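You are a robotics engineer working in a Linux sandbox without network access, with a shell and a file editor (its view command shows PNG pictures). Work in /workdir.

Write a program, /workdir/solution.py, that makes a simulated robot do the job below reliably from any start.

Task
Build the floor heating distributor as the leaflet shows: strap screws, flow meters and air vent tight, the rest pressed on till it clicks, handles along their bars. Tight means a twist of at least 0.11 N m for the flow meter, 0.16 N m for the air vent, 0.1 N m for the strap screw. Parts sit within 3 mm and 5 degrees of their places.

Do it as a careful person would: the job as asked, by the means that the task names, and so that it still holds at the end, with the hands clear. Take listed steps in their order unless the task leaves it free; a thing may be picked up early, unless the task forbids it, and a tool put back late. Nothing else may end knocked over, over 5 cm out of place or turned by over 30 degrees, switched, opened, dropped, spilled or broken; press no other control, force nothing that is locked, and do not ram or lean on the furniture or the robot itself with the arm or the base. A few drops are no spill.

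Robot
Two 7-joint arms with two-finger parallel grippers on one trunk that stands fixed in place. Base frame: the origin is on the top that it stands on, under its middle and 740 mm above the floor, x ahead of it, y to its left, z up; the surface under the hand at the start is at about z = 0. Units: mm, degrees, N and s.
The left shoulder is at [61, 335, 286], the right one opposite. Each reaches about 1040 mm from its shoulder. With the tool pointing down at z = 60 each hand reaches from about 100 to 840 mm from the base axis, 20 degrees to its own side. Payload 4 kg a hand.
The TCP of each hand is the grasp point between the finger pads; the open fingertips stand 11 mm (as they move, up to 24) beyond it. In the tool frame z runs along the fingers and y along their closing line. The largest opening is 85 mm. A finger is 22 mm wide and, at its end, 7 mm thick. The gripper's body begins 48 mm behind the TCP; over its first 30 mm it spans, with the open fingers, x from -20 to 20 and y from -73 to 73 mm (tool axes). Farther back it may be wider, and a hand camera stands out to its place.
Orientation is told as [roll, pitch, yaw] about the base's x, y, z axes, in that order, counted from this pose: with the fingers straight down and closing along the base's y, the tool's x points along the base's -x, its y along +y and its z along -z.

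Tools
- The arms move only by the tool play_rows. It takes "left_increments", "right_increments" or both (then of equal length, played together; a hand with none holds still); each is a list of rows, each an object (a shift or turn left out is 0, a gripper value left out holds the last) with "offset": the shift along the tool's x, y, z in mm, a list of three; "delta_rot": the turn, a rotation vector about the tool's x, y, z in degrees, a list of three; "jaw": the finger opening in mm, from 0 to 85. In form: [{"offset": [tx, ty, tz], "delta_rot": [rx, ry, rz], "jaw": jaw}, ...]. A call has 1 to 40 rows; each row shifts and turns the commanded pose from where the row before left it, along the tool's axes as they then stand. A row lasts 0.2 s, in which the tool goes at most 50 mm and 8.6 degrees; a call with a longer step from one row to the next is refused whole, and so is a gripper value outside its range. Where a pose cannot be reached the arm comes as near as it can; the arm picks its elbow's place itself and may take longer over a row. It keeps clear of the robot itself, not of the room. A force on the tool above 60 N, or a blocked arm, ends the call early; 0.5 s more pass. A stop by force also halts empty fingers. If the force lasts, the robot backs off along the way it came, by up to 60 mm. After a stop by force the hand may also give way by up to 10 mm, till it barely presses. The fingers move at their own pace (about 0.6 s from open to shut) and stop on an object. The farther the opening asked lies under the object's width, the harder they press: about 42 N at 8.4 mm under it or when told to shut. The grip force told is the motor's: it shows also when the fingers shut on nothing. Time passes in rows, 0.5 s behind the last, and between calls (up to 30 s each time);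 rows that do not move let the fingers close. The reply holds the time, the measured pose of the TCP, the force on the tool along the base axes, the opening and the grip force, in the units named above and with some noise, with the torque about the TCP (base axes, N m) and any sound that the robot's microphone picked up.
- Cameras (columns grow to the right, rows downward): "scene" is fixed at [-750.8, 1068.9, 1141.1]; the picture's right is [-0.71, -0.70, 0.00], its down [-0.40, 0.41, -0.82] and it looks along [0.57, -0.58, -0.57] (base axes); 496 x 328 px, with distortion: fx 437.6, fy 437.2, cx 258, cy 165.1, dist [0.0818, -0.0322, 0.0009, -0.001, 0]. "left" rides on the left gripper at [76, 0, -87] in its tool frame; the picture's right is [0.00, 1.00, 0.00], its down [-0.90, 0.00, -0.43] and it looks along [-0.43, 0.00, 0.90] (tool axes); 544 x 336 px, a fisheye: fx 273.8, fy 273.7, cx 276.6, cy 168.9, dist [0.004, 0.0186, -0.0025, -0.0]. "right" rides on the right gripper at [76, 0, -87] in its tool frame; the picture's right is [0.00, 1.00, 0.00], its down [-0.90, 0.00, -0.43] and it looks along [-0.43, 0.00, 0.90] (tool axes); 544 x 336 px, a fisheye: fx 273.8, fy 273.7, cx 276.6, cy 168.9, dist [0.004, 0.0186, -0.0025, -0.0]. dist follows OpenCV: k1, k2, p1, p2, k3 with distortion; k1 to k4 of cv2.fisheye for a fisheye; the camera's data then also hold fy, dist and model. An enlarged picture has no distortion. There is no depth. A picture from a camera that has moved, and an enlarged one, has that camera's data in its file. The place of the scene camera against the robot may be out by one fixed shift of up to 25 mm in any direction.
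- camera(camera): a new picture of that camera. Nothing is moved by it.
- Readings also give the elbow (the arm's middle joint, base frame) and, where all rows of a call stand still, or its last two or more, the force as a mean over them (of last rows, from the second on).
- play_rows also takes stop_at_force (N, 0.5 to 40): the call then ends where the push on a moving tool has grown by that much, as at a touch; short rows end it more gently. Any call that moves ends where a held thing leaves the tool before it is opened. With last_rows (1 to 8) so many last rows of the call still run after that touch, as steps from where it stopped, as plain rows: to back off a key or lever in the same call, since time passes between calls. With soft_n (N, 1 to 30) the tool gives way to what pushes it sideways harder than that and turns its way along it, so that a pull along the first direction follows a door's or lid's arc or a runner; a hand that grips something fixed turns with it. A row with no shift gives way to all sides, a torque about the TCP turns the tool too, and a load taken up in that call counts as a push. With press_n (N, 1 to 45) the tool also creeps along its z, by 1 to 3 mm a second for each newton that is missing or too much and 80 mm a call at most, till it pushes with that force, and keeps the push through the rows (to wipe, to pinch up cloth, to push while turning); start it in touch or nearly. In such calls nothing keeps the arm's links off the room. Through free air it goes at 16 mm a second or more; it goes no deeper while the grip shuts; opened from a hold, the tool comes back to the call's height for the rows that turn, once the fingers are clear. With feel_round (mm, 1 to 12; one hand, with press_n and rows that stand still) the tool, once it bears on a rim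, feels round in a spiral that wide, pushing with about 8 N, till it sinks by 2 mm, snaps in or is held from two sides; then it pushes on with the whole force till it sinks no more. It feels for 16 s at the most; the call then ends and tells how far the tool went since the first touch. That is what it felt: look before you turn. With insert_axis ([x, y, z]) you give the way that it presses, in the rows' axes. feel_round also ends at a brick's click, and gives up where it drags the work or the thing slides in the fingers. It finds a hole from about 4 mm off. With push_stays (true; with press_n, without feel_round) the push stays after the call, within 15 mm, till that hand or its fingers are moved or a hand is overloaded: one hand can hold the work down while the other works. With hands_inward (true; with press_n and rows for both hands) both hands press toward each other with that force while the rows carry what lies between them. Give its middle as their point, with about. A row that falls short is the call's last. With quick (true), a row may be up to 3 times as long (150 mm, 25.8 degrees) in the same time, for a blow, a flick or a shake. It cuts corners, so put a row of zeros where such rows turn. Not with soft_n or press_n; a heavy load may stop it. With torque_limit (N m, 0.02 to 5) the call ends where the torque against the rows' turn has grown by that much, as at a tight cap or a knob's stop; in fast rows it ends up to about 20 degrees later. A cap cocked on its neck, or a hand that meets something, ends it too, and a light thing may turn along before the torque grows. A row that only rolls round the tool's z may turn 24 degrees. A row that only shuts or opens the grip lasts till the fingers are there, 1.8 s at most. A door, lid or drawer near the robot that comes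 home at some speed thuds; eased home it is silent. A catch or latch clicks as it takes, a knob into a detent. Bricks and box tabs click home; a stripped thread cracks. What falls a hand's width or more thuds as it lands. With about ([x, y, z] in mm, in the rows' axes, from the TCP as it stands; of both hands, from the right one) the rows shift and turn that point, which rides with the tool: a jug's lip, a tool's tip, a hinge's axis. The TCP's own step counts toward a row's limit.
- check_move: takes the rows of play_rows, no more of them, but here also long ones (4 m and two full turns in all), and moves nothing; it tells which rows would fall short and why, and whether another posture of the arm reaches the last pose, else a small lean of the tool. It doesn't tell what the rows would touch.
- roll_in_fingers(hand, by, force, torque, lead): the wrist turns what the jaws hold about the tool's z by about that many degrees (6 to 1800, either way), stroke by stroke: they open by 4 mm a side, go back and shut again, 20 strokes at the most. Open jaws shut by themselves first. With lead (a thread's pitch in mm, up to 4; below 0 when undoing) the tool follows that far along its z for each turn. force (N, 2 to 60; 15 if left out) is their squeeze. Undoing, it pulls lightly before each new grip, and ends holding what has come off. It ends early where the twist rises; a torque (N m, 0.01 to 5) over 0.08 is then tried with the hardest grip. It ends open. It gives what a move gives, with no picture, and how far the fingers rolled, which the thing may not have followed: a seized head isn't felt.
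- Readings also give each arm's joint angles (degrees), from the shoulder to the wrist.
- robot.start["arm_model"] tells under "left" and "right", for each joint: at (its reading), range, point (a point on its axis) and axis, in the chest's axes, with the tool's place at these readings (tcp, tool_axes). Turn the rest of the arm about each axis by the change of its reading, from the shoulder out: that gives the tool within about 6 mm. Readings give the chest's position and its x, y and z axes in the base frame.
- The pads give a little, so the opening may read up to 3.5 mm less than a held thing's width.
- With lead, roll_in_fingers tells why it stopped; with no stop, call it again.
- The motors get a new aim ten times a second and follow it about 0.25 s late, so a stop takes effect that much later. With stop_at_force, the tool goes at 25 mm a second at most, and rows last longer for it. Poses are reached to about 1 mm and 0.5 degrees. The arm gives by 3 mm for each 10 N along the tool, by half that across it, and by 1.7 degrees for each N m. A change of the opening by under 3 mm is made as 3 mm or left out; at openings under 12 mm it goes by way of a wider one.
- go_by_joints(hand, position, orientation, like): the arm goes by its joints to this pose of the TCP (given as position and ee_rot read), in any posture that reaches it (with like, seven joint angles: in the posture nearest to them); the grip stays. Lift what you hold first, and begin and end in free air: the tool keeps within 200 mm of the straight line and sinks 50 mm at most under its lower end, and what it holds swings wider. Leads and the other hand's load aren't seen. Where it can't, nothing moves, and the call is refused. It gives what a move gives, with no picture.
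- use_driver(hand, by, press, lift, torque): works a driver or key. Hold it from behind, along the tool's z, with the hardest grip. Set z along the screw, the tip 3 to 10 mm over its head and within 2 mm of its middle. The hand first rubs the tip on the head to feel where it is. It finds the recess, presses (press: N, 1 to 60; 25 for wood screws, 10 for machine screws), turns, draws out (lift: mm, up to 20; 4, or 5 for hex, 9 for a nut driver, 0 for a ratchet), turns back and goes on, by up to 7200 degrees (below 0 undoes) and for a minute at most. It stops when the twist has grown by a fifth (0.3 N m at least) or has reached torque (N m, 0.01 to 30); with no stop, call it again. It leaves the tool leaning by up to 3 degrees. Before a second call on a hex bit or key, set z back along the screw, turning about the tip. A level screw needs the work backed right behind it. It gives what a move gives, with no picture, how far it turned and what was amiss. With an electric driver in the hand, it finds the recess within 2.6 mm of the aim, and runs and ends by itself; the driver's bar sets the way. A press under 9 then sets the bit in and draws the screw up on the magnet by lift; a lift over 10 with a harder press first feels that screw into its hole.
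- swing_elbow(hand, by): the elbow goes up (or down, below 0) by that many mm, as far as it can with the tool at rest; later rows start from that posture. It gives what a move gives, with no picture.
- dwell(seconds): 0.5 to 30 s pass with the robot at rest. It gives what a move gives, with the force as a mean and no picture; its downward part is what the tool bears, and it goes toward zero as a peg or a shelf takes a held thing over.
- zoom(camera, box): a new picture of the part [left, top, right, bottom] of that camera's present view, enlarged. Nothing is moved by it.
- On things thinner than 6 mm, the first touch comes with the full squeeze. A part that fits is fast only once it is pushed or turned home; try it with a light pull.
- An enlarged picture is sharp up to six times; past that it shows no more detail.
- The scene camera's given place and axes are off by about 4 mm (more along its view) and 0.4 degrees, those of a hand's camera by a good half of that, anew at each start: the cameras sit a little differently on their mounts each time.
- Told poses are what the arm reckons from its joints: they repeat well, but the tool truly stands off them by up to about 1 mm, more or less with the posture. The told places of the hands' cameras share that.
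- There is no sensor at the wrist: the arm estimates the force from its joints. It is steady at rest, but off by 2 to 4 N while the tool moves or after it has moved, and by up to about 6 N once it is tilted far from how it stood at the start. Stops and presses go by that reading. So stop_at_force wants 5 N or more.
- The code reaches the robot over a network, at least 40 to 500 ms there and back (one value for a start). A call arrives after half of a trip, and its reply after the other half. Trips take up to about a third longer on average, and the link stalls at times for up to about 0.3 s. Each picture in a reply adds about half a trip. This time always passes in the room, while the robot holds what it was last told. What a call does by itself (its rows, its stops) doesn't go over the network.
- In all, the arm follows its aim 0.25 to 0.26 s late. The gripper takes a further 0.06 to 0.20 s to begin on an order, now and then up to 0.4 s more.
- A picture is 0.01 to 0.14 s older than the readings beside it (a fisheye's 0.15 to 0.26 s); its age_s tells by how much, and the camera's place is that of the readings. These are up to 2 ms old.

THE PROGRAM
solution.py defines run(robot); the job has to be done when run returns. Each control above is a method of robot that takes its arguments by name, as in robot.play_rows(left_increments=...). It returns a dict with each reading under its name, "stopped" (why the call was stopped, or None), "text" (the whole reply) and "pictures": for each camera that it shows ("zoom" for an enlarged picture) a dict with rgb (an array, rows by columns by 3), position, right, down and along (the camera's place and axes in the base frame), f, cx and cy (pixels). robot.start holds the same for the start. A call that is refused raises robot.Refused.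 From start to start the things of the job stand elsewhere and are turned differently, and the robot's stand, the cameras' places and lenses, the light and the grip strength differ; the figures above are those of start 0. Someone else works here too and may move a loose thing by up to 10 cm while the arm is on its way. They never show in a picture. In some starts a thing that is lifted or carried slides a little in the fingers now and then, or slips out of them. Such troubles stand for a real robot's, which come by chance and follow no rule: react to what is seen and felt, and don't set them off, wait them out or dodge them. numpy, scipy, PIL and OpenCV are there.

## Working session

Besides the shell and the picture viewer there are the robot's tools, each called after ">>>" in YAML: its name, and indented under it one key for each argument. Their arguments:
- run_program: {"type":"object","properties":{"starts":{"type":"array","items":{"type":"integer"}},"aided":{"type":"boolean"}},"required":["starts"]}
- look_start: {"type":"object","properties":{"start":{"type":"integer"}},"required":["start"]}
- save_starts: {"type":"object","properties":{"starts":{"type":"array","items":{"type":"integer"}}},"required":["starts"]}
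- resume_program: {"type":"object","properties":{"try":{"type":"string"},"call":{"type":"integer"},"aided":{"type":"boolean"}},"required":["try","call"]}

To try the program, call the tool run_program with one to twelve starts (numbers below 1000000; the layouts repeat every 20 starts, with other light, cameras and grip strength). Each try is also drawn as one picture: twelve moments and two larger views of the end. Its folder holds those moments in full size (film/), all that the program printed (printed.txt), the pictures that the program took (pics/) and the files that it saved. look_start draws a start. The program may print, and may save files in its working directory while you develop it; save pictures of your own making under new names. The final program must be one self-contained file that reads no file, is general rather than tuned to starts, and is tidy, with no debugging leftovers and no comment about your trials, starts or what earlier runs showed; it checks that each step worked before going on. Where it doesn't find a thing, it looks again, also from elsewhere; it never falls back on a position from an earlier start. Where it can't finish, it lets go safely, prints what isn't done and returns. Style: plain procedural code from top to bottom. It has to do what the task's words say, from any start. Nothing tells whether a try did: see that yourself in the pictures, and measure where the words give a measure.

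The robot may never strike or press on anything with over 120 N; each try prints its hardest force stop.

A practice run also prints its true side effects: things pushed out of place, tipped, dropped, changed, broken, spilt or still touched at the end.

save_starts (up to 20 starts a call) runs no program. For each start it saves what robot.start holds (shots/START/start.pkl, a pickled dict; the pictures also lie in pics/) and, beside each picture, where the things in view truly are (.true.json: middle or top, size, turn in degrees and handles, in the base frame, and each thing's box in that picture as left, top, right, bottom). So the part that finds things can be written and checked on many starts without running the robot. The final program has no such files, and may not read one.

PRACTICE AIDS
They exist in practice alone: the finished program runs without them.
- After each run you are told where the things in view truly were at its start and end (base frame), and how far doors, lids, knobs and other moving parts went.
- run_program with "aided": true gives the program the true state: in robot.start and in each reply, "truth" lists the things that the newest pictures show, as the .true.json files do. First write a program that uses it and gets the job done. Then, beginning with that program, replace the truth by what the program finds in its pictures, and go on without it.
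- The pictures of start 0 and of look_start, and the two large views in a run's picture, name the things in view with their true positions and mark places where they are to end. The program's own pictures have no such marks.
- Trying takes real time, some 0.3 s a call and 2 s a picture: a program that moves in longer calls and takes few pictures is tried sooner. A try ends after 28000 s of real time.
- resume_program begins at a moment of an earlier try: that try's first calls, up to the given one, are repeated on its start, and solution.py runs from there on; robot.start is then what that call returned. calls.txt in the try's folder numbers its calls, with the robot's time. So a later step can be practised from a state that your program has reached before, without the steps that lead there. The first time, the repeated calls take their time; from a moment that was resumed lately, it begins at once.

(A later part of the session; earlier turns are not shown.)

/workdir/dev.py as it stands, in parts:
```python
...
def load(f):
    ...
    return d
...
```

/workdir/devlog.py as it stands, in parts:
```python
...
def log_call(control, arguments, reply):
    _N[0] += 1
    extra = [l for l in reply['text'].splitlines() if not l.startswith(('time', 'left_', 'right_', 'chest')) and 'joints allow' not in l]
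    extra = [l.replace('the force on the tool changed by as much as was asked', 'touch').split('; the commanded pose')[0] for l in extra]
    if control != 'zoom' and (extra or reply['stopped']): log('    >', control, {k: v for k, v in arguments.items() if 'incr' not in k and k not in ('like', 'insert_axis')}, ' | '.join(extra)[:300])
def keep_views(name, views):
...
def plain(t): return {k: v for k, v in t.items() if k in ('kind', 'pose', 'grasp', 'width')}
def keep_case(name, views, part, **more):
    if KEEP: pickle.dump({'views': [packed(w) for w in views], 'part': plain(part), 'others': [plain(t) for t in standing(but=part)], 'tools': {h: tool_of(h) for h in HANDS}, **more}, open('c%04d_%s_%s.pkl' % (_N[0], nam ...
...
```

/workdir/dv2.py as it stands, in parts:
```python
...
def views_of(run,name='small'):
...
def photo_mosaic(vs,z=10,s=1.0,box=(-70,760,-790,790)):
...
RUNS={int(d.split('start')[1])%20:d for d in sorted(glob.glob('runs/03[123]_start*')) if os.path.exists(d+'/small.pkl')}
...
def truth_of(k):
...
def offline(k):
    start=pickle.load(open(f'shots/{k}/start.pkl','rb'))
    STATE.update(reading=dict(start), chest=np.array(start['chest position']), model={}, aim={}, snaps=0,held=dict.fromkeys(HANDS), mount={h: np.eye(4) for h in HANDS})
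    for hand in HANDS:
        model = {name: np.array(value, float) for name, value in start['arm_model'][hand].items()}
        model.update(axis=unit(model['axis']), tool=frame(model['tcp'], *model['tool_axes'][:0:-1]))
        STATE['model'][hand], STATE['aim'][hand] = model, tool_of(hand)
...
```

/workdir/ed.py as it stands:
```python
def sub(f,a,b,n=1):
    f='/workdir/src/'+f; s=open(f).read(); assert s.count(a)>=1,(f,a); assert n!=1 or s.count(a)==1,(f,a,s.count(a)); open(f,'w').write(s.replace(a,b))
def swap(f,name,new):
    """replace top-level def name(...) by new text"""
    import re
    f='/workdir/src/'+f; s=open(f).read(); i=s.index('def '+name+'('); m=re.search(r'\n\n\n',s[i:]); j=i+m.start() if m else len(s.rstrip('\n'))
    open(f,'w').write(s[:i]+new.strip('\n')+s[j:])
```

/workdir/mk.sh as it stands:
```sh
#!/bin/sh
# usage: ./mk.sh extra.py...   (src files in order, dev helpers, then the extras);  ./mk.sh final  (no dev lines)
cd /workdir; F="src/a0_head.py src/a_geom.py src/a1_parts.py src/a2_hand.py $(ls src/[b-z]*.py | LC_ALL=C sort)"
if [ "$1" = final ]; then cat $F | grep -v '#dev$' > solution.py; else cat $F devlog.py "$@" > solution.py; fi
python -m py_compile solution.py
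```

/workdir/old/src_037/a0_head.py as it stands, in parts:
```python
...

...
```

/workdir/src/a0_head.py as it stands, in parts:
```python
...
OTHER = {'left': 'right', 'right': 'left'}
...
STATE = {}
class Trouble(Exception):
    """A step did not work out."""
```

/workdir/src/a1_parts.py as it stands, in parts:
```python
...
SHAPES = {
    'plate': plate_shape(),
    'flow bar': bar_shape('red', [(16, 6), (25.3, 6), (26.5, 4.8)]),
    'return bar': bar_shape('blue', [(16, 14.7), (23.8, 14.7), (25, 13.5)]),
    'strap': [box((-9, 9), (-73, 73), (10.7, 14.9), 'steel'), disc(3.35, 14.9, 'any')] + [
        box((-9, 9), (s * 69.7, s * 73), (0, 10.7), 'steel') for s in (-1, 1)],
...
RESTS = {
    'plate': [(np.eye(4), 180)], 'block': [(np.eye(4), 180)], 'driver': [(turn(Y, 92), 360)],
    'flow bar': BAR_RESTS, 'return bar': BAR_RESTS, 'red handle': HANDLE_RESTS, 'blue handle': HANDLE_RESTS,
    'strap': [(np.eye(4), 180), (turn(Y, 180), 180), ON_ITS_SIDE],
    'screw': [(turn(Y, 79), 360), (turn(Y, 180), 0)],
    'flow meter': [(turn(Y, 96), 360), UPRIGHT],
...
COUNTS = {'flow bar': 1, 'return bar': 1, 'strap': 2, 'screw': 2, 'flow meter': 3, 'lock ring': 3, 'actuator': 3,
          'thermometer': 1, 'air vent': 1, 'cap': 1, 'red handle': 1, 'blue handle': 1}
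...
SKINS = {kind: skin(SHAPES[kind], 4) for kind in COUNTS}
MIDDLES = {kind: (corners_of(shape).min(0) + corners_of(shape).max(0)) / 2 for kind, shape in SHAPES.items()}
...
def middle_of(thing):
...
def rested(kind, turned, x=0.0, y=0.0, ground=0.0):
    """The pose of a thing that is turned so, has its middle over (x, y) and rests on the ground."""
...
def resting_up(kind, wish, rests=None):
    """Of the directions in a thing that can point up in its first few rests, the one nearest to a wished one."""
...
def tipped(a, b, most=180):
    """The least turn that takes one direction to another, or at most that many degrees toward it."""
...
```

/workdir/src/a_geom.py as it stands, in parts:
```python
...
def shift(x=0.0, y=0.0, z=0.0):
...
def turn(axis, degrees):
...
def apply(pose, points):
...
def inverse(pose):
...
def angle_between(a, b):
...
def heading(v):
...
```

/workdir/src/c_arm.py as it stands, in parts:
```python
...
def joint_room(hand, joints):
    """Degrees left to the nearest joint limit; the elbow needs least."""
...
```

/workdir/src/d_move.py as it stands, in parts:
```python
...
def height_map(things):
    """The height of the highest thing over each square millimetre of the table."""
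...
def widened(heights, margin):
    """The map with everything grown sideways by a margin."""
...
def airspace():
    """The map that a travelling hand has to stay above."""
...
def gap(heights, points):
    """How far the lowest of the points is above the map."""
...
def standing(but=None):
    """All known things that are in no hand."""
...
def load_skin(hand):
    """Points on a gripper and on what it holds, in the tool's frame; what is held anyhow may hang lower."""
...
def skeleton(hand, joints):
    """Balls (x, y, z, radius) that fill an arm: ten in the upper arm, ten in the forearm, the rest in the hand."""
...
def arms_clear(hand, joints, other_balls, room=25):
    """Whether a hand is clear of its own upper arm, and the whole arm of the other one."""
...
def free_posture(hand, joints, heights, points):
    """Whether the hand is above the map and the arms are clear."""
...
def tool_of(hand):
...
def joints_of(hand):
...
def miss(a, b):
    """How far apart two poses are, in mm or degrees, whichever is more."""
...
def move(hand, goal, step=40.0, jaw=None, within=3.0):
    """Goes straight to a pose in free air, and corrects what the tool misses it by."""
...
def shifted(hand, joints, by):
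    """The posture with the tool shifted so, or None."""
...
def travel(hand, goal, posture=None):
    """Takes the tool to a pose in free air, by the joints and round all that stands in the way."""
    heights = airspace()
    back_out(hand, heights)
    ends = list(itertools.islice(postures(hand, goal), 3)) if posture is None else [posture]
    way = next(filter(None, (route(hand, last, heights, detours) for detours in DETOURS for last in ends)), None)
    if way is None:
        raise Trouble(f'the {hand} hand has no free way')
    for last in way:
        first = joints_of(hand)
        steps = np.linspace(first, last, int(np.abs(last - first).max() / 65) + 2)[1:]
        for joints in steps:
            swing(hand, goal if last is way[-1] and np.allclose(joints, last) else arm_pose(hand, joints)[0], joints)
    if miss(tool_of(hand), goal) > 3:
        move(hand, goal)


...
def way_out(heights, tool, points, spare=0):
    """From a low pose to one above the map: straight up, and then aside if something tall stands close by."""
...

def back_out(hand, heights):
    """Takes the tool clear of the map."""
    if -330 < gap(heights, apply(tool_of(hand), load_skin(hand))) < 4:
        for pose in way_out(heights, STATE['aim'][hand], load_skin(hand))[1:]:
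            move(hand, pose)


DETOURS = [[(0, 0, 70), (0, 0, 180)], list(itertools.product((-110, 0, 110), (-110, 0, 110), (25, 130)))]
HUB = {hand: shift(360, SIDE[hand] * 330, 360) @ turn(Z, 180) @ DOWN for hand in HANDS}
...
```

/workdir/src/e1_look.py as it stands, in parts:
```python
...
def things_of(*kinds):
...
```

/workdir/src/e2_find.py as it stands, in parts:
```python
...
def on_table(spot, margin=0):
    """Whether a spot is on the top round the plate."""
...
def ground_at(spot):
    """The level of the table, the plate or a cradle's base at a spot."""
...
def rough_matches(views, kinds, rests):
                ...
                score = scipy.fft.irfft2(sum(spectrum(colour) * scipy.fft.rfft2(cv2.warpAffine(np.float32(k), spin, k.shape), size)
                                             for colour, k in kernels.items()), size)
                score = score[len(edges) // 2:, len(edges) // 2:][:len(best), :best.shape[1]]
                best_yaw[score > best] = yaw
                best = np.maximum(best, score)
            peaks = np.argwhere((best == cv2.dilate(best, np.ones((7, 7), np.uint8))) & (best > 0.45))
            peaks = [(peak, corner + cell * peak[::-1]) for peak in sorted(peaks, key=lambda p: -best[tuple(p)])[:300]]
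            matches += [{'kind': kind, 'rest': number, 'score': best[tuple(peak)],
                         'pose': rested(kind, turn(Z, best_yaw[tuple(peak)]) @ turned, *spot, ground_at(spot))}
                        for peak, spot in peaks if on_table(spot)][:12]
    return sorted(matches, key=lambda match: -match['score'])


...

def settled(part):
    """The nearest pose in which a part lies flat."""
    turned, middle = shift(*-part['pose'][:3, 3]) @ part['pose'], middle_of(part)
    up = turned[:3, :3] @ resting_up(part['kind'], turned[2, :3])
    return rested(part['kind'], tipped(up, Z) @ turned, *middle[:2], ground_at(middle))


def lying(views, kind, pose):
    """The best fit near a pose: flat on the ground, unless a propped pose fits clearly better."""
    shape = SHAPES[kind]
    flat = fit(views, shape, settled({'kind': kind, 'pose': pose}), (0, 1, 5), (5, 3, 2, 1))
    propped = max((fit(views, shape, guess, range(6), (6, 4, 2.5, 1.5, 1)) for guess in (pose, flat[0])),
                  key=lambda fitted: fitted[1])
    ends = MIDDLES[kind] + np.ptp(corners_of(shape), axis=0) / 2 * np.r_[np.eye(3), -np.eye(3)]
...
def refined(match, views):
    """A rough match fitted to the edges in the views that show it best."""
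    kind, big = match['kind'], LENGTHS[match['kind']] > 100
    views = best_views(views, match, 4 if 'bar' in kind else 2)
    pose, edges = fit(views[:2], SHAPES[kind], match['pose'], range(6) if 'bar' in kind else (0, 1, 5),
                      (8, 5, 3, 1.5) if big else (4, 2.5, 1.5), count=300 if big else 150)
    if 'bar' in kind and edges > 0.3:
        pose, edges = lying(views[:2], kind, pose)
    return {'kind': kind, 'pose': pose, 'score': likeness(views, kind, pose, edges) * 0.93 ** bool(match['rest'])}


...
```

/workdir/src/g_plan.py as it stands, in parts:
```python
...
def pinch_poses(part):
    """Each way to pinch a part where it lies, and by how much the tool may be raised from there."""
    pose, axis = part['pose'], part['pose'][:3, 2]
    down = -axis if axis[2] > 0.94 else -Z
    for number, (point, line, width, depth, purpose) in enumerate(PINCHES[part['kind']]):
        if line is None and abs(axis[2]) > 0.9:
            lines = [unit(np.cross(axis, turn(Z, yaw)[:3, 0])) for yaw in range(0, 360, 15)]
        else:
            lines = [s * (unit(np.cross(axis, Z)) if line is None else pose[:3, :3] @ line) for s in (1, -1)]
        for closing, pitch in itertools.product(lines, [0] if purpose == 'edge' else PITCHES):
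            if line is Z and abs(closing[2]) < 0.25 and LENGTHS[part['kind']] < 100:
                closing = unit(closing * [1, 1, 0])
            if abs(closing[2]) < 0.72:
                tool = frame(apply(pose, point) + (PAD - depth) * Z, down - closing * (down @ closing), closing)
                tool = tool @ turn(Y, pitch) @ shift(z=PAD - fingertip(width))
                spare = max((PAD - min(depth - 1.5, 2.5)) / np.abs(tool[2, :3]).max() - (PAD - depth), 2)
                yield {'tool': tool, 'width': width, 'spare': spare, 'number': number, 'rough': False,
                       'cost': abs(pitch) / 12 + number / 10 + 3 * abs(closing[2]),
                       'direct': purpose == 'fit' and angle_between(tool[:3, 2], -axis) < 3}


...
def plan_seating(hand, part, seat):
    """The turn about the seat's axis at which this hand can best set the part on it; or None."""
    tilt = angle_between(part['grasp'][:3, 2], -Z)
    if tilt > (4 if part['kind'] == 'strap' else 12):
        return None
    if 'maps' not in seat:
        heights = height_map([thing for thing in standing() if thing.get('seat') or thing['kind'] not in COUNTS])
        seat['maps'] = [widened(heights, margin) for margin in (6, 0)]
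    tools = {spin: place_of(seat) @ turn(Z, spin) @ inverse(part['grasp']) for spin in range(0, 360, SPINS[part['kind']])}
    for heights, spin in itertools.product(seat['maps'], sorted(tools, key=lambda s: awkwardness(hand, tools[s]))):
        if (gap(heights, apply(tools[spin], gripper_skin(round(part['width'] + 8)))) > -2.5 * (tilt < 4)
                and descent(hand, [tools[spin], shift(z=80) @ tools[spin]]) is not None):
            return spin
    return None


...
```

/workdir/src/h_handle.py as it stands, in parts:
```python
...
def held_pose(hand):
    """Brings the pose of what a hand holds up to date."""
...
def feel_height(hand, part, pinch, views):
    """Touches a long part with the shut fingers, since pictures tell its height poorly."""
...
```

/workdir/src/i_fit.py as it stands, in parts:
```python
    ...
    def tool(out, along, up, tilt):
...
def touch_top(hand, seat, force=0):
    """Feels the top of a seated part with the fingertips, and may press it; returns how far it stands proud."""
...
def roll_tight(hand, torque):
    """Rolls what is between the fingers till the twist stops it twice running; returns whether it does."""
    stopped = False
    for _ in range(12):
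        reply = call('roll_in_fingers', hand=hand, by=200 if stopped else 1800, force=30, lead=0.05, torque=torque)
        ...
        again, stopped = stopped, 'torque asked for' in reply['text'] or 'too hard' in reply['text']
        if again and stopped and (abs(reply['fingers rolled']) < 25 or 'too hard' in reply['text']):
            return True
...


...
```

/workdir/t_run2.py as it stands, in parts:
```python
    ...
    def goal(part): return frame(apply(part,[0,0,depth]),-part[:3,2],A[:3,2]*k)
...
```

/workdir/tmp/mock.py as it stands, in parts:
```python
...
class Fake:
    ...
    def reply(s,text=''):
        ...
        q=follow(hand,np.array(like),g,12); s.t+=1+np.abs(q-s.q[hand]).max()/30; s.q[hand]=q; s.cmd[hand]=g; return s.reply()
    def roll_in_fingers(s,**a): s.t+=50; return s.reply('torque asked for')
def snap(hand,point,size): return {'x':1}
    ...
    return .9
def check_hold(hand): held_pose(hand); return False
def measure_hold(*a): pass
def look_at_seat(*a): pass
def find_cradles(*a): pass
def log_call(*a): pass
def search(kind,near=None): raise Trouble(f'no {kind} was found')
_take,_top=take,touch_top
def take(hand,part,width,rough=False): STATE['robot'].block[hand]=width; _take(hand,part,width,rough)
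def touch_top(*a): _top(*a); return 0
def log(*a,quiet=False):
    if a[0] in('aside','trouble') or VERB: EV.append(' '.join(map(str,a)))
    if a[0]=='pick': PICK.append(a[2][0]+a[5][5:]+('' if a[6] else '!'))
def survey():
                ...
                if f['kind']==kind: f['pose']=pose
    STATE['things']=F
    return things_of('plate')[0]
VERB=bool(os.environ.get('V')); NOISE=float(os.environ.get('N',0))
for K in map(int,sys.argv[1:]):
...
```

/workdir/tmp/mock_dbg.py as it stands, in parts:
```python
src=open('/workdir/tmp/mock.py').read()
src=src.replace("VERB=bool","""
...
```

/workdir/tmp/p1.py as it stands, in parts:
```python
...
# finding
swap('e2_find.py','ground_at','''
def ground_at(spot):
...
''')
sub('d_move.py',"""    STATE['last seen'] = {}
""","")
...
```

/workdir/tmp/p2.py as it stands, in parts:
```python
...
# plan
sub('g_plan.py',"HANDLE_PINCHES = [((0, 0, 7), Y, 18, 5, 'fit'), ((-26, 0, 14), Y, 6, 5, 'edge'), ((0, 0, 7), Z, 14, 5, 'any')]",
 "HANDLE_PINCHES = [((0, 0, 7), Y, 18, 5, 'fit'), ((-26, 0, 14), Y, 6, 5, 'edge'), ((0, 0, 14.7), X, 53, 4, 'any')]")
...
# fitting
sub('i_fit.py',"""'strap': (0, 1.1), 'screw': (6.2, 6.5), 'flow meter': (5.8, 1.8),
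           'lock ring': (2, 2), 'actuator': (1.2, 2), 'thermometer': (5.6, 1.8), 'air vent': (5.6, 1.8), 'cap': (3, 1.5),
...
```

```bash
cd /workdir && python - <<'E'
import sys; sys.path.insert(0,'/workdir')
from ed import *
sub('i_fit.py',"abs(reply['fingers rolled'])","abs(reply.get('fingers rolled', 0))")
s=open('devlog.py').read()
s+="def inject(hand): return None\n"
s=s.replace("    if control != 'zoom' and","    if control == 'roll_in_fingers' and 'fingers rolled' not in reply: log('KEYS', list(reply))\n    if control != 'zoom' and")
open('devlog.py','w').write(s)
s=open('dv2.py').read()
s=s.replace("def keep_case","def inject(hand): return None\ndef keep_case").replace("aim={}, snaps=0,","aim={}, snaps=0, lost=[], misses=[], troubles=0,")
open('dv2.py','w').write(s)
s=open('tmp/mock.py').read()
s=s.replace("def check_hold(hand): held_pose(hand); return False\ndef measure_hold(*a): pass","def check_hold(hand): held_pose(hand); return True\ndef measure_hold(*a): return True\ndef feel_height(*a): pass")
s=s.replace("def find_cradles(*a): pass\n","")
s=s.replace("    STATE['things']=F\n","    F=[f for f in F if f['kind']!='cradle']; P=[f for f in F if f['kind']=='plate'][0]['pose']; F+=[{'kind':'cradle','pose':P@shift(35,y)} for y in (-235,235)]\n    STATE['things']=F\n")
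s=s.replace("VERB=bool","""_lift=lift
def lift(hand):
    part=STATE['held'][hand]
    if rng.random()<DROP and not part.get('dropped'):
        part['dropped']=True; lay=part['pose']; kind=part['kind']; move(hand,shift(z=60)@STATE['aim'][hand]); STATE['robot'].block[hand]=0; STATE['held'][hand]=None
        hm=widened(height_map(standing(but=part)),1); n=rng.integers(len(RESTS[kind]))
        for k in range(200):
            spot=middle_of(part)[:2]+rng.normal(0,25+k,2); pose=rested(kind,turn(Z,rng.uniform(0,360))@RESTS[kind][n][0],*spot,ground_at(spot))
            if on_table(spot,20) and gap(hm,apply(pose,SKINS[kind]))>-0.5: break
        part['pose']=pose; part['tried']=[]; PICK.append('<%s %d>'%(kind,n)); raise Trouble('dropped')
    _lift(hand)
DROP=float(os.environ.get('D',0))
VERB=bool""")
s=s.replace("if a[0] in('aside','trouble') or VERB","if (a[0] in('aside','trouble') and str(a[1])!='dropped') or VERB")
s=s.replace("EV.append(' '.join(map(str,a)))","EV.append(' '.join(map(str,a[:2] if a[0]=='aside' and not VERB else a)))")
s=s.replace("PICK.append(a[2][0]+a[5][5:]+('' if a[6] else '!'))","PICK.append(a[2][0]+a[5][5:]+('' if a[6] else '!')+('R' if a[7]<0 else ''))")
s=s.replace("return s.reply('torque asked for')","return s.reply('torque asked for')")
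s=s.replace("def touch_top(*a): _top(*a); return 0","def touch_top(*a): _top(*a); STATE['snaps']+=1; return 0")
open('tmp/mock.py','w').write(s)
E
./mk.sh && (python tmp/mock.py 0 1 2 3 4 5 6 7 8 9 > tmp/mockA.txt 2>&1 & python tmp/mock.py 10 11 12 13 14 15 16 17 18 19 > tmp/mockB.txt 2>&1; wait); cat tmp/mockA.txt tmp/mockB.txt | cut -c1-260
```

```text
0 t 1764 calls 742 cpu 33 | r0 r0 r0 l0 l0 r15! r0 r0 l0 l15 l0 l0 l0 r0 r0 r0 r0 l0 r15! r0 l0 l0 | the distributor is built 
     aside screw; aside cap
1 t 1881 calls 794 cpu 30 | l42 l0 l0 l0 l0!R r0 l0 l0! r0 l30 l0 l0 l0 l0 r0 r0 r30 l0 l0 l0 l0! r0 l0 | the distributor is built 
     aside screw; aside flow meter; aside blue handle
2 t 1877 calls 800 cpu 35 | r0 l0 r0 l0 l0 l0 l15! r0!R l0 l0 l0 r0 l0 l0 l0 r0 r0 l15! l0 l0 l0 r30! r0 r0 | the distributor is built 
     aside flow meter; aside flow meter; aside thermometer; aside blue handle
3 t 1524 calls 647 cpu 37 | l0 r0 r0 l0 l0 l0 l0 l0 l0 l0 l15! r0 l0 l0! r0 l0 l0 l0 l42 | stopping, since the left hand has no free way; the left hand has no free way; the left hand has no free way; not done: air vent, cap, blue handle, red handle 
     aside lock ring; aside actuator; trouble the left hand has no free way; trouble the left hand has no free way; trouble the left hand has no free way; aside air vent; trouble the left hand has no free way; aside air vent; trouble the left hand has no free 
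4 t 1871 calls 801 cpu 36 | l25 r0 l0 r0 l0 l30! r0 r30! l0 l0 l0 r0 l0 l30! l0 l0 l0 r0 l0 l0 l0 l0! r0 l0 | the distributor is built 
     aside screw; aside flow meter; aside lock ring; aside blue handle
5 t 1772 calls 748 cpu 33 | l0 r0 r0 l0 l0 l0 r0 l0 l0 r0 r0 l0 l0 r52 r0 r0! l0 r15 r0 r15! r0 r0 | the distributor is built 
     aside thermometer; aside blue handle
6 t 1856 calls 794 cpu 39 | r0 l15! l0 l15! l0 l0 l0 l0 r15! l0! l0 r0 l0 l30! l0 l0 l0 r30 l0 r0 r0 l0 l0 r0 l0 | the distributor is built 
     aside flow bar; trouble the left hand has no free way; aside flow bar; aside strap; aside flow meter; aside flow meter; aside lock ring
7 t 1732 calls 728 cpu 34 | l0 r0 r0 l0 r0 r0 l0 r0 l0 l0 l0 l0 l0 r0 r0 r30! r0 r15 l0! r0 r0 r0 | the distributor is built 
     aside thermometer; aside cap
8 t 1853 calls 784 cpu 62 | r0 r0 r0 r0 r0 l0 r0! r0 l0 l0 l0 r15! r0 l0 r30 r0 r0 r0! l0 r0 l0 r0 l15! l0 | the distributor is built 
     aside flow meter; aside lock ring; aside thermometer; aside red handle
9 t 1816 calls 759 cpu 30 | l0 r0 r0 r0 l42! l0 l0 l0 l0 l0 l0 r0 l15! l0 r0 r15 r42 r0 l0 l0 r0 r0 | the distributor is built 
     aside screw; aside lock ring
10 t 550 calls 324 cpu 29 | r0 l0 r0 l0! r0! r0! r0! r0! r0! l0! | stopping, since there is no room to take the strap; not done: strap, screw, screw, flow meter, flow meter, flow meter, lock ring, lock ring, lock ring, actuator, actuator, actuator, thermometer
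     aside actuator; aside actuator; aside actuator; aside actuator; aside lock ring; aside lock ring; aside lock ring; trouble there is no room to take the strap; trouble there is no room to take the strap; trouble there is no room to take the strap; trouble 
11 t 1789 calls 763 cpu 29 | l0 r0 r0 r0 r0 r15! r0 r0 l0 l0 l0 l15! l0 l0 r0 r0 r0 r0 l0 r0 r30! r0 r0! | the distributor is built 
     aside screw; aside lock ring; aside blue handle
12 t 1787 calls 754 cpu 31 | l0 r0 r0 r0 r0 l0! l0 l0 l0 r15 l0 l0 l0 r30 r30! l0 r15 r0 l0 r0 r30! r0 r0 | the distributor is built 
     aside screw; aside actuator; aside blue handle
13 t 1803 calls 764 cpu 33 | l0 r0 r0 r0 l0 l0 l0 l0 l15 l0 l0 l30! l0 l0 l0 r0 r0 r0 l0 r15! r0 r15! r0 | the distributor is built 
     aside lock ring; aside blue handle; aside red handle
14 t 1843 calls 778 cpu 35 | l0 r0 r0 r0 l42! l0 l0 l0 r0 l0 l0 r0 l0 l0 r0 r15 r0! l0 l42 l0 r15! r0 l0 | the distributor is built 
     aside screw; aside thermometer; aside blue handle
15 t 1779 calls 739 cpu 32 | r0 l0 r15! r0 l0 l0 l0 l0 l0 l0 r0 l0 l0 r0 l0 r0 r0 l52 l0 l0! r0 l0 | the distributor is built 
     aside strap; aside blue handle
16 t 1802 calls 767 cpu 37 | l0 r0 l0 l0 l0 l0! l0 r15 l30! l0 l0 l0 l0 l0 l0 r0 r30 l0 r0 l15! l0 r0 r15! r0 | the distributor is built 
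     aside screw; aside flow meter; aside cap; aside red handle
17 t 1769 calls 739 cpu 29 | l0 r0 l0 l0 l0 l0! r0 r0 l15 l0 l0 l15! r0 l0 l0 r0 r0 r0 l0 l0 l0 l0 | the distributor is built 
     aside screw; aside lock ring
18 t 1789 calls 751 cpu 29 | r0 l0 l0 r0 r0 l42! l0 r0 r0 l0 l0 r0 l0 r0 r15 r0 r0 r0 r0 r0 l30! l0 | the distributor is built 
     aside screw; aside red handle
19 t 1810 calls 767 cpu 32 | r0 r0! l0 r0 l0 l0! l0 r0 l0 l0 l0 r0 l0 l15! l0 l0 r0 r42 r0 r15 l0 l15! r0 l0 | the distributor is built 
     aside strap; aside screw; aside lock ring; aside blue handle
```

```bash
cd /workdir && cat tmp/mock_dbg.py | head -40; cat > tmp/md.py <<'E'
src=open('/workdir/tmp/mock.py').read(); a,b=src.split("VERB=bool")
exec(a)
_travel=travel; SEEN=[0]
def travel(hand,goal,posture=None):
    try: _travel(hand,goal,posture)
    except Trouble:
        SEEN[0]+=1
        if SEEN[0]<3:
            H=airspace(); pts=load_skin(hand); q=joints_of(hand); ob=skeleton(OTHER[hand],joints_of(OTHER[hand]))
            print('NOWAY',[f.name for f in traceback.extract_stack()[-5:-1]],hand,'from',tool_of(hand)[:3,3].round(),tool_of(hand)[:3,2].round(2),q.round(),'gap',gap(H,apply(tool_of(hand),pts)),arms_clear(hand,q,ob),'room',joint_room(hand,q),'to',goal[:3,3].round(),goal[:3,2].round(2),posture is not None and (posture.round(),gap(H,apply(goal,pts)),arms_clear(hand,posture,ob)),file=sys.stderr)
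            for by in DETOURS[0]+DETOURS[1]:
                r=[shifted(hand,e,by) for e in (q,posture)]; print(by,[None if x is None else free_posture(hand,x,H,pts) for x in r],end=' ',file=sys.stderr)
            print(file=sys.stderr)
        raise
exec("VERB=bool"+b)
E
python tmp/md.py 3 2>&1 | cut -c1-900 | head -5 & python tmp/md.py 6 2>&1 | cut -c1-900 | head -3; wait; python - <<'E'
exec(open('/workdir/dv2.py').read())
F=pickle.load(open('tmp/det_10.pkl','rb'))
for t in F: print(t['kind'],middle_of(t).round(),round(heading(t['pose'][:3,0])),end='; ')
cv2.imwrite('tmp/m.png',photo_mosaic(views_of(RUNS[10])))
E
```

```text
src=open('/workdir/tmp/mock.py').read()
src=src.replace("VERB=bool","""
_route=route
def route(hand,last,heights):
    r=_route(hand,last,heights)
    if r is None:
        pts=load_skin(hand); ob=skeleton(OTHER[hand],joints_of(OTHER[hand]))
        def info(q):
            b=skeleton(hand,q); return 'gap %.0f self %.0f other %.0f room %.0f'%(gap(heights,apply(arm_pose(hand,q)[0],pts)),ball_gap(b[22:],b[:8]),ball_gap(b,ob),joint_room(hand,q))
        first=joints_of(hand); hub=next(postures(hand,HUB[hand]))
        sys.stderr.write(f"{hand} at {tool_of(hand)[:3,3].round()} q {first.round()} {info(first)} -> {arm_pose(hand,last)[0][:3,3].round()} {info(last)} lifts {[lifted(hand,first,b) is not None for b in (70,180)]}\\n")
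        for s in np.linspace(0,1,8): sys.stderr.write('     '+info(first+s*(hub-first))+str(arm_pose(hand,first+s*(hub-first))[0][:3,3].round())+'\\n')
        CNT[0]+=1
        if CNT[0]>2: os._exit(0)
    return r
CNT=[0]
VERB=bool""")
exec(src)
NOWAY ['run', 'install', 'advance', 'hand_over'] left from [141. 341.  48.] [-0.67 -0.03 -0.74] [ -4.  43.   0. 137.   2.  42.   0.] gap -334.0110429513881 True room 24.758497947878823 to [340.   4. 245.] [-0.   -0.91 -0.41] (array([  9.,  25.,   0., 135., -90.,  65., -21.]), np.float64(41.19770073952262), np.True_)
(0, 0, 70) [np.False_, np.True_] (0, 0, 180) [np.False_, np.True_] (-110, -110, 25) [None, np.True_] (-110, -110, 130) [None, np.True_] (-110, 0, 25) [None, None] (-110, 0, 130) [None, np.True_] (-110, 110, 25) [None, None] (-110, 110, 130) [None, np.True_] (0, -110, 25) [np.False_, np.True_] (0, -110, 130) [np.True_, np.True_] (0, 0, 25) [np.False_, np.True_] (0, 0, 130) [np.False_, np.True_] (0, 110, 25) [np.True_, np.True_] (0, 110, 130) [np.True_, np.True_] (110, -110, 25) [np.False_, np.True_] (110, -110, 130) [np.True_, np.True_] (110, 0, 25) [np.True_, np.True_] (110, 0, 130) [np.True_, np.True_] (110, 110, 25) [np.True_, np.True_] (110, 110, 130) [np.True_, np.True_] 
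NOWAY ['run', 'install', 'advance', 'hand_over'] left from [141. 341.  48.] [-0.67 -0.03 -0.74] [ -4.  43.   0. 137.   2.  42.   0.] gap -334.0110429513881 True room 24.758497947878823 to [340.   4. 245.] [-0.   -0.91 -0.41] (array([  9.,  25.,   0., 135., -90.,  65., -21.]), np.float64(41.19770073952262), np.True_)
(0, 0, 70) [np.False_, np.True_] (0, 0, 180) [np.False_, np.True_] (-110, -110, 25) [None, np.True_] (-110, -110, 130) [None, np.True_] (-110, 0, 25) [None, None] (-110, 0, 130) [None, np.True_] (-110, 110, 25) [None, None] (-110, 110, 130) [None, np.True_] (0, -110, 25) [np.False_, np.True_] (0, -110, 130) [np.True_, np.True_] (0, 0, 25) [np.False_, np.True_] (0, 0, 130) [np.False_, np.True_] (0, 110, 25) [np.True_, np.True_] (0, 110, 130) [np.True_, np.True_] (110, -110, 25) [np.False_, np.True_] (110, -110, 130) [np.True_, np.True_] (110, 0, 25) [np.True_, np.True_] (110, 0, 130) [np.True_, np.True_] (110, 110, 25) [np.True_, np.True_] (110, 110, 130) [np.True_, np.True_] 
3 t 1524 calls 647 cpu 37 | l0 r0 r0 l0 l0 l0 l0 l0 l0 l0 l15! r0 l0 l0! r0 l0 l0 l0 l42 | stopping, since the left hand has no free way; the left hand has no free way; the left hand has no free way; not done: air vent, cap, blue handle, red handle 
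NOWAY ['install', 'advance', 'put_aside', 'come_over'] left from [213. 453.  95.] [-0.26 -0.   -0.97] [-28.  19.  -0. 137.  11.  37.  17.] gap 5.998550957804575 True room 23.45753701908069 to [ 598. -141.   95.] [ 0.22  0.13 -0.97] (array([47., 66.,  0., 35., 15., 76., 99.]), np.float64(6.0), np.True_)
(0, 0, 70) [np.True_, np.True_] (0, 0, 180) [np.True_, None] (-110, -110, 25) [None, np.True_] (-110, -110, 130) [np.False_, None] (-110, 0, 25) [None, np.True_] (-110, 0, 130) [np.False_, np.True_] (-110, 110, 25) [np.True_, np.False_] (-110, 110, 130) [np.True_, np.False_] (0, -110, 25) [np.False_, None] (0, -110, 130) [np.False_, None] (0, 0, 25) [np.True_, np.True_] (0, 0, 130) [np.True_, np.True_] (0, 110, 25) [np.True_, np.False_] (0, 110, 130) [np.True_, np.False_] (110, -110, 25) [np.False_, None] (110, -110, 130) [np.True_, None] (110, 0, 25) [np.True_, None] (110, 0, 130) [np.True_, None] (110, 110, 25) [np.True_, np.False_] (110, 110, 130) [np.True_, None] 
6 t 1856 calls 794 cpu 40 | r0 l15! l0 l15! l0 l0 l0 l0 r15! l0! l0 r0 l0 l30! l0 l0 l0 r30 l0 r0 r0 l0 l0 r0 l0 | the distributor is built 
plate [320. -42.  40.] 0; leaflet [604. -44. 133.] 0; driver [ 332. -571.   14.] 172; return bar [ 345. -276.   42.] 0; flow bar [340. 197.  42.] 0; cradle [ 341. -234.   14.] 0; strap [448.  74.   7.] 0; strap [223.  76.   7.] 165; block [445. 345.   8.] 0; actuator [  28. -238.   20.] -17; actuator [ 374. -433.   20.] 79; actuator [191. -60.  20.] 59; thermometer [ 447. -101.   13.] -5; blue handle [ 74. -74.  10.] 171; lock ring [454. 435.   8.] 1; air vent [199. 320.  16.] -36; flow meter [253. 532.  10.] -34; flow meter [569. 229.  10.] 151; lock ring [143. 162.   8.] -12; lock ring [150. 110.   8.] 2; red handle [291. 356.  10.] 27; flow meter [211. 417.  10.] 21;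 screw [337. 275.   5.] -122; cap [377. 402.   7.] -8; screw [401. 261.   5.] 122; 
```

View /workdir/tmp/m.png

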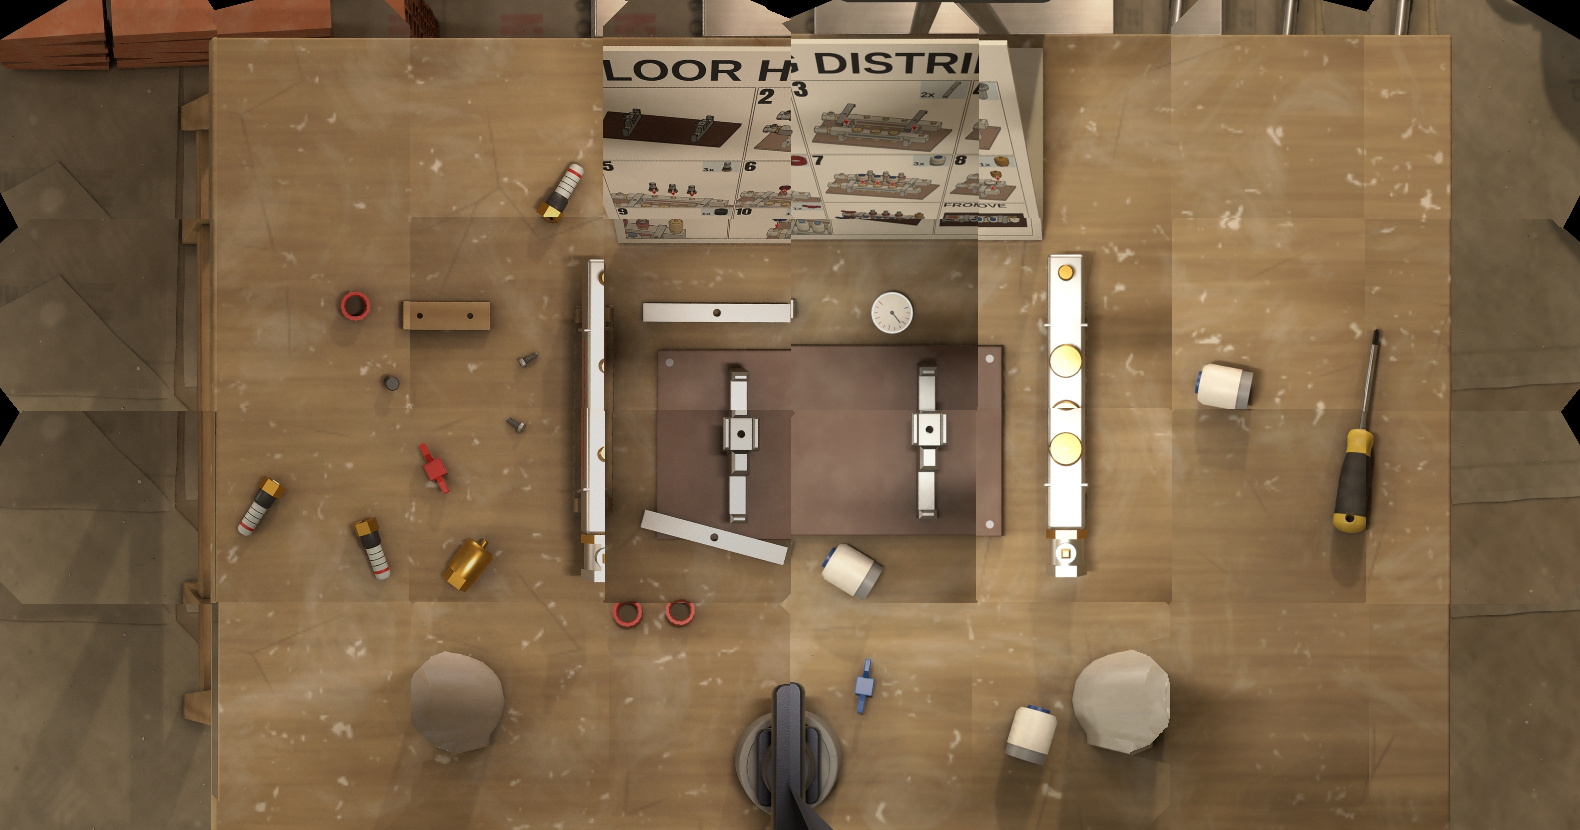

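```bash
cd /workdir && cat > tmp/p3.py <<'E'
import sys; sys.path.insert(0,'/workdir')
from ed import *
swap('e2_find.py','ground_at','''
def ground_at(points):
    """The level of the table, the plate or a cradle's base under each point."""
    levels = np.zeros(len(points))
    for thing in things_of('plate', 'cradle'):
        corner = SHAPES[thing['kind']][0]['corners'].max(0)
        levels[(np.abs(apply(inverse(thing['pose']), points)[:, :2]) < corner[:2] - 1.5).all(1)] = corner[2]
    return levels
''')
sub('e2_find.py',"*spot, ground_at(spot))}","*spot, *ground_at([[*spot, 0]]))}")
swap('e2_find.py','settled','''
def settled(part):
    """The nearest pose in which a part rests on the ground, with one end on the plate if it reaches over that."""
    kind, middle = part['kind'], middle_of(part)
    turned = shift(*-part['pose'][:3, 3]) @ part['pose']
    turned = tipped(turned[:3, :3] @ resting_up(kind, turned[2, :3]), Z) @ turned
    points = apply(turned, SKINS[kind] - MIDDLES[kind])
    across = np.r_[np.linalg.svd(points[:, :2], full_matrices=False)[2][1], 0]
    ground = ground_at(points + middle)
    heights = {lean: (ground - apply(turn(across, lean), points)[:, 2]).max() for lean in np.arange(-10, 10.1, 0.5)}
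    lean = min(heights, key=lambda lean: heights[lean] + 0.02 * abs(lean)) if np.ptp(ground) else 0
    return shift(*middle[:2], heights[lean]) @ turn(across, lean) @ turned @ shift(*-MIDDLES[kind])
''')
sub('e2_find.py',"    if 'bar' in kind and edges > 0.3:","    if big and kind in COUNTS and edges > 0.3:")
swap('d_move.py','back_out','''
def back_out(hand, heights):
    """Takes the tool clear of the map, or of the low things on it where it is close beside a column."""
    if gap(heights, apply(tool_of(hand), load_skin(hand))) < 4:
        ways = [way_out(over, STATE['aim'][hand], load_skin(hand)) for over in (heights, heights * (heights < 160))]
        for pose in ways[int(miss(*ways[0][:2]) > 300)][1:]:
            move(hand, pose)
''')
sub('g_plan.py',"tilt > (4 if part['kind'] == 'strap' else 12)","tilt > (4 if part['kind'] == 'strap' else 17)")
sub('g_plan.py',"angle_between(tool[:3, 2], -axis) < 3}","angle_between(tool[:3, 2], -axis) < 3 + 13 * (width == 34)}")
sub('g_plan.py',"< 3 + 13 * (width == 34)}","< (16 if 'bar' in part['kind'] else 3)}")
s=open('/workdir/tmp/mock.py').read()
s=s.replace("*spot,ground_at(spot))","*spot); pose=settled({'kind':kind,'pose':pose})")
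s=s.replace("    STATE['things']=F\n","    STATE['things']=F\n    for f in things_of('strap'): f['pose']=settled(f)\n")
open('/workdir/tmp/mock.py','w').write(s)
E
python tmp/p3.py; python - <<'E'
exec(open('/workdir/dv2.py').read())
offline(10); F=pickle.load(open('tmp/det_10.pkl','rb')); STATE['things']=F
for t in F:
    if t['kind'] in COUNTS:
        p=settled(t); 
        if miss(p,t['pose'])>0.3: print(t['kind'],middle_of(t).round(1),apply(p,MIDDLES[t['kind']]).round(1),angle_between(p[:3,2],Z).round(1))
for k,p,t in truth_of(10):
    if k=='strap': print(t)
E
(D=0.6 python tmp/mock.py 0 1 2 3 4 > tmp/mockA.txt 2>&1 & D=0.6 python tmp/mock.py 10 6 12 13 14 > tmp/mockB.txt 2>&1; wait); cat tmp/mockA.txt tmp/mockB.txt | cut -c1-600
```

```text
return bar [ 344.9 -276.    41.9] [ 344.9 -276.    36.1] 0.0
flow bar [340.3 197.4  41.9] [340.3 197.4  36.1] 0.0
strap [223.3  76.5   7.5] [223.3  76.5   8.8] 0.0
{'name': 'bracket strap', 'centre': [452.0, 71.0, 8.0], 'size': [18.0, 146.0, 15.0], 'yaw': 0.0, 'tilt': 0, 'foot_top_z': [0.0, 15.0], 'box': [281, 163, 291, 177]}
{'name': 'bracket strap', 'centre': [227.0, 73.0, 9.0], 'size': [18.0, 146.0, 15.0], 'yaw': -15.0, 'tilt': 0, 'foot_top_z': [1.0, 16.0], 'box': [231, 173, 246, 201]}
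src/h_handle.py:242: UserWarning: Gimbal lock detected. Setting third angle to zero since it is not possible to uniquely determine all angles.
  travel(giver, tool, giver_posture)
0 t 732 calls 363 cpu 35 | r0 <flow bar 0> r0 r0 <return bar 0> r0 r0 l0 l0 <screw 1> l0 r15! <screw 1> l15! | stopping, since there is no room to take the screw; not done: screw, flow meter, flow meter, flow meter, lock ring, lock ring, lock ring, actuator, actuator, actuator, thermometer, air vent, cap, blue handle, red handle 
     aside flow meter; trouble there is no room to take the screw; trouble there is no room to take the screw; trouble there is no room to take the screw; trouble there is no room to take the screw; trouble there is no room to take the screw; trouble there is no room to take the screw; trouble there is no room to take the screw; trouble there is no room to take the screw; trouble there is no room to take the screw; trouble there is no room to take the screw; trouble there is no room to take the screw; trouble there is no room to take the screw; trouble there is no room to take the screw; troub
1 t 2297 calls 1026 cpu 51 | l42 <return bar 4> r0!R l26 l0 <flow bar 5> l0 l0 <strap 1> l0 l0 l0!R <screw 0> l15! l0 l0 l0! <flow meter 0> l0 l30 <flow meter 1> l42! r0 l0 l0 l0 l0 <lock ring 1> l0 r0 r0 r30 l0 l0 <air vent 1> l0 l0 <cap 1> l0 l0! r0 l0 <red handle 0> l0 | the distributor is built 
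     aside return bar; aside screw; aside flow meter; aside blue handle
2 t 2134 calls 934 cpu 46 | r0 l0 r0 <strap 0> r0 l0 <strap 1> l0 l0 l0 <screw 1> l0 l15! r0!R <flow meter 1> r0 l0 l0 r0 <lock ring 0> r0 l0 l0 <lock ring 1> l0 l0 r0 r0 <actuator 2> r0 l15! l0 <air vent 1> l0 l0 r30! <blue handle 1> r15 r0 | the distributor is built 
     aside flow meter
3 t 2350 calls 1054 cpu 52 | l0 r0 <return bar 3> r26 r0 <strap 1> r0 l0 <strap 1> l0 l0 <screw 1> l0 l0 l0 l0 l0 <flow meter 1> l0 l0 l15! <lock ring 1> l15 l0 <lock ring 0> l0 l0! <actuator 1> l0 l0 <actuator 1> l0 l0 <actuator 1> r0 l0 <thermometer 1> l0 l42 <air vent 1> l42! l0 l0 <cap 1> l0 l0 <blue handle 1> l0 l15! <red handle 1> l0 | the distributor is built 
     aside air vent
4 t 664 calls 360 cpu 34 | l25 r0 <return bar 3> r26 l0 r0 <strap 2> r0 l0 <screw 0> l0 l30! <screw 1> | stopping, since there is no room to take the screw; not done: screw, flow meter, flow meter, flow meter, lock ring, lock ring, lock ring, actuator, actuator, actuator, thermometer, air vent, cap, blue handle, red handle 
     trouble there is no room to take the screw; trouble there is no room to take the screw; trouble there is no room to take the screw; trouble there is no room to take the screw; trouble there is no room to take the screw; trouble there is no room to take the screw; trouble there is no room to take the screw; trouble there is no room to take the screw; trouble there is no room to take the screw; trouble there is no room to take the screw; trouble there is no room to take the screw; trouble there is no room to take the screw; trouble there is no room to take the screw; trouble there is no roo
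src/h_handle.py:242: UserWarning: Gimbal lock detected. Setting third angle to zero since it is not possible to uniquely determine all angles.
  travel(giver, tool, giver_posture)
10 t 2408 calls 1098 cpu 61 | r0! r0 <return bar 2> r0 l0 <flow bar 4> l26 r0 <strap 1> l0 r0 <strap 1> r0 l0 <screw 1> l0 l0 <screw 0> l0 l0 l15 <flow meter 1> l30! r0 l0 r0 <lock ring 1> r0 r0 <lock ring 0> r0 l0 l0 <actuator 0> l0 l15 <actuator 0> l30 r0 <actuator 2> r0 r0 <thermometer 2> r0 r0 l0 l0! <blue handle 2> l15 l15! <red handle 0> l0 | the distributor is built 
     aside strap; aside flow meter
6 t 2168 calls 970 cpu 45 | r0 <return bar 3> r30 l15 <flow bar 2> l15 l15! l0 <strap 0> l5 l0 l0 <screw 0> l0 l0 r15! l0! l0 r0 l0 l30! <lock ring 0> l15! l0 l0 <lock ring 1> l0 r30 l0 r0 r0 <thermometer 1> r0 l0 l0 r0 <blue handle 2> l15 l0 | the distributor is built 
     aside strap; aside flow meter; aside flow meter
12 t 2260 calls 1005 cpu 51 | l0 <flow bar 1> r0 r0 <return bar 1> r0 r0 r0 <strap 0> l0 r0 <screw 0> l0! l0 r0 l0 <flow meter 1> l0 l0 <flow meter 1> l0 r15 <flow meter 1> l15! l0 l0 <lock ring 0> l0 <lock ring 0> l0 l0 r30 r30! l0 <actuator 2> l0 r15 <actuator 2> r15 r0 <thermometer 0> r0 l0 r0 <cap 0> r0 r30! <blue handle 2> r30! r0 r0 | the distributor is built 
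     aside screw; aside actuator; aside blue handle
13 t 2219 calls 971 cpu 57 | l0 r0 r0 r0 l0 l0 <screw 1> l0 l0 <flow meter 1> l0 l0 l15 l0 l0 l30! <lock ring 0> l30! l0 l0 <actuator 2> l0 l0 <actuator 2> l0 r0 <actuator 1> r0 r0 r0 l0 <cap 0> l0 r15! <blue handle 1> l15 r15! <red handle 2> | stopping, since there is no room to take the red handle; not done: red handle 
     aside lock ring; trouble there is no room to take the red handle; trouble there is no room to take the red handle; trouble there is no room to take the red handle; trouble there is no room to take the red handle; trouble there is no room to take the red handle; trouble there is no room to take the red handle; trouble there is no room to take the red handle; trouble there is no room to take the red handle; trouble there is no room to take the red handle; trouble there is no room to take the red handle; trouble there is no room to take the red handle; trouble there is no room to take the re
14 t 2118 calls 934 cpu 42 | l0 r0 <return bar 0> r5 r0 <strap 2> r0 r0 l42! l0 l0 l0 r0 l0 <flow meter 0> l0 l0 <lock ring 1> l0 r0 <lock ring 1> r0 l0 l0 r0 <actuator 2> r0 r15 r0! <thermometer 0> r0! l0 l42 <air vent 0> l0 l0 r15! l0 | the distributor is built 
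     aside screw; aside thermometer
```

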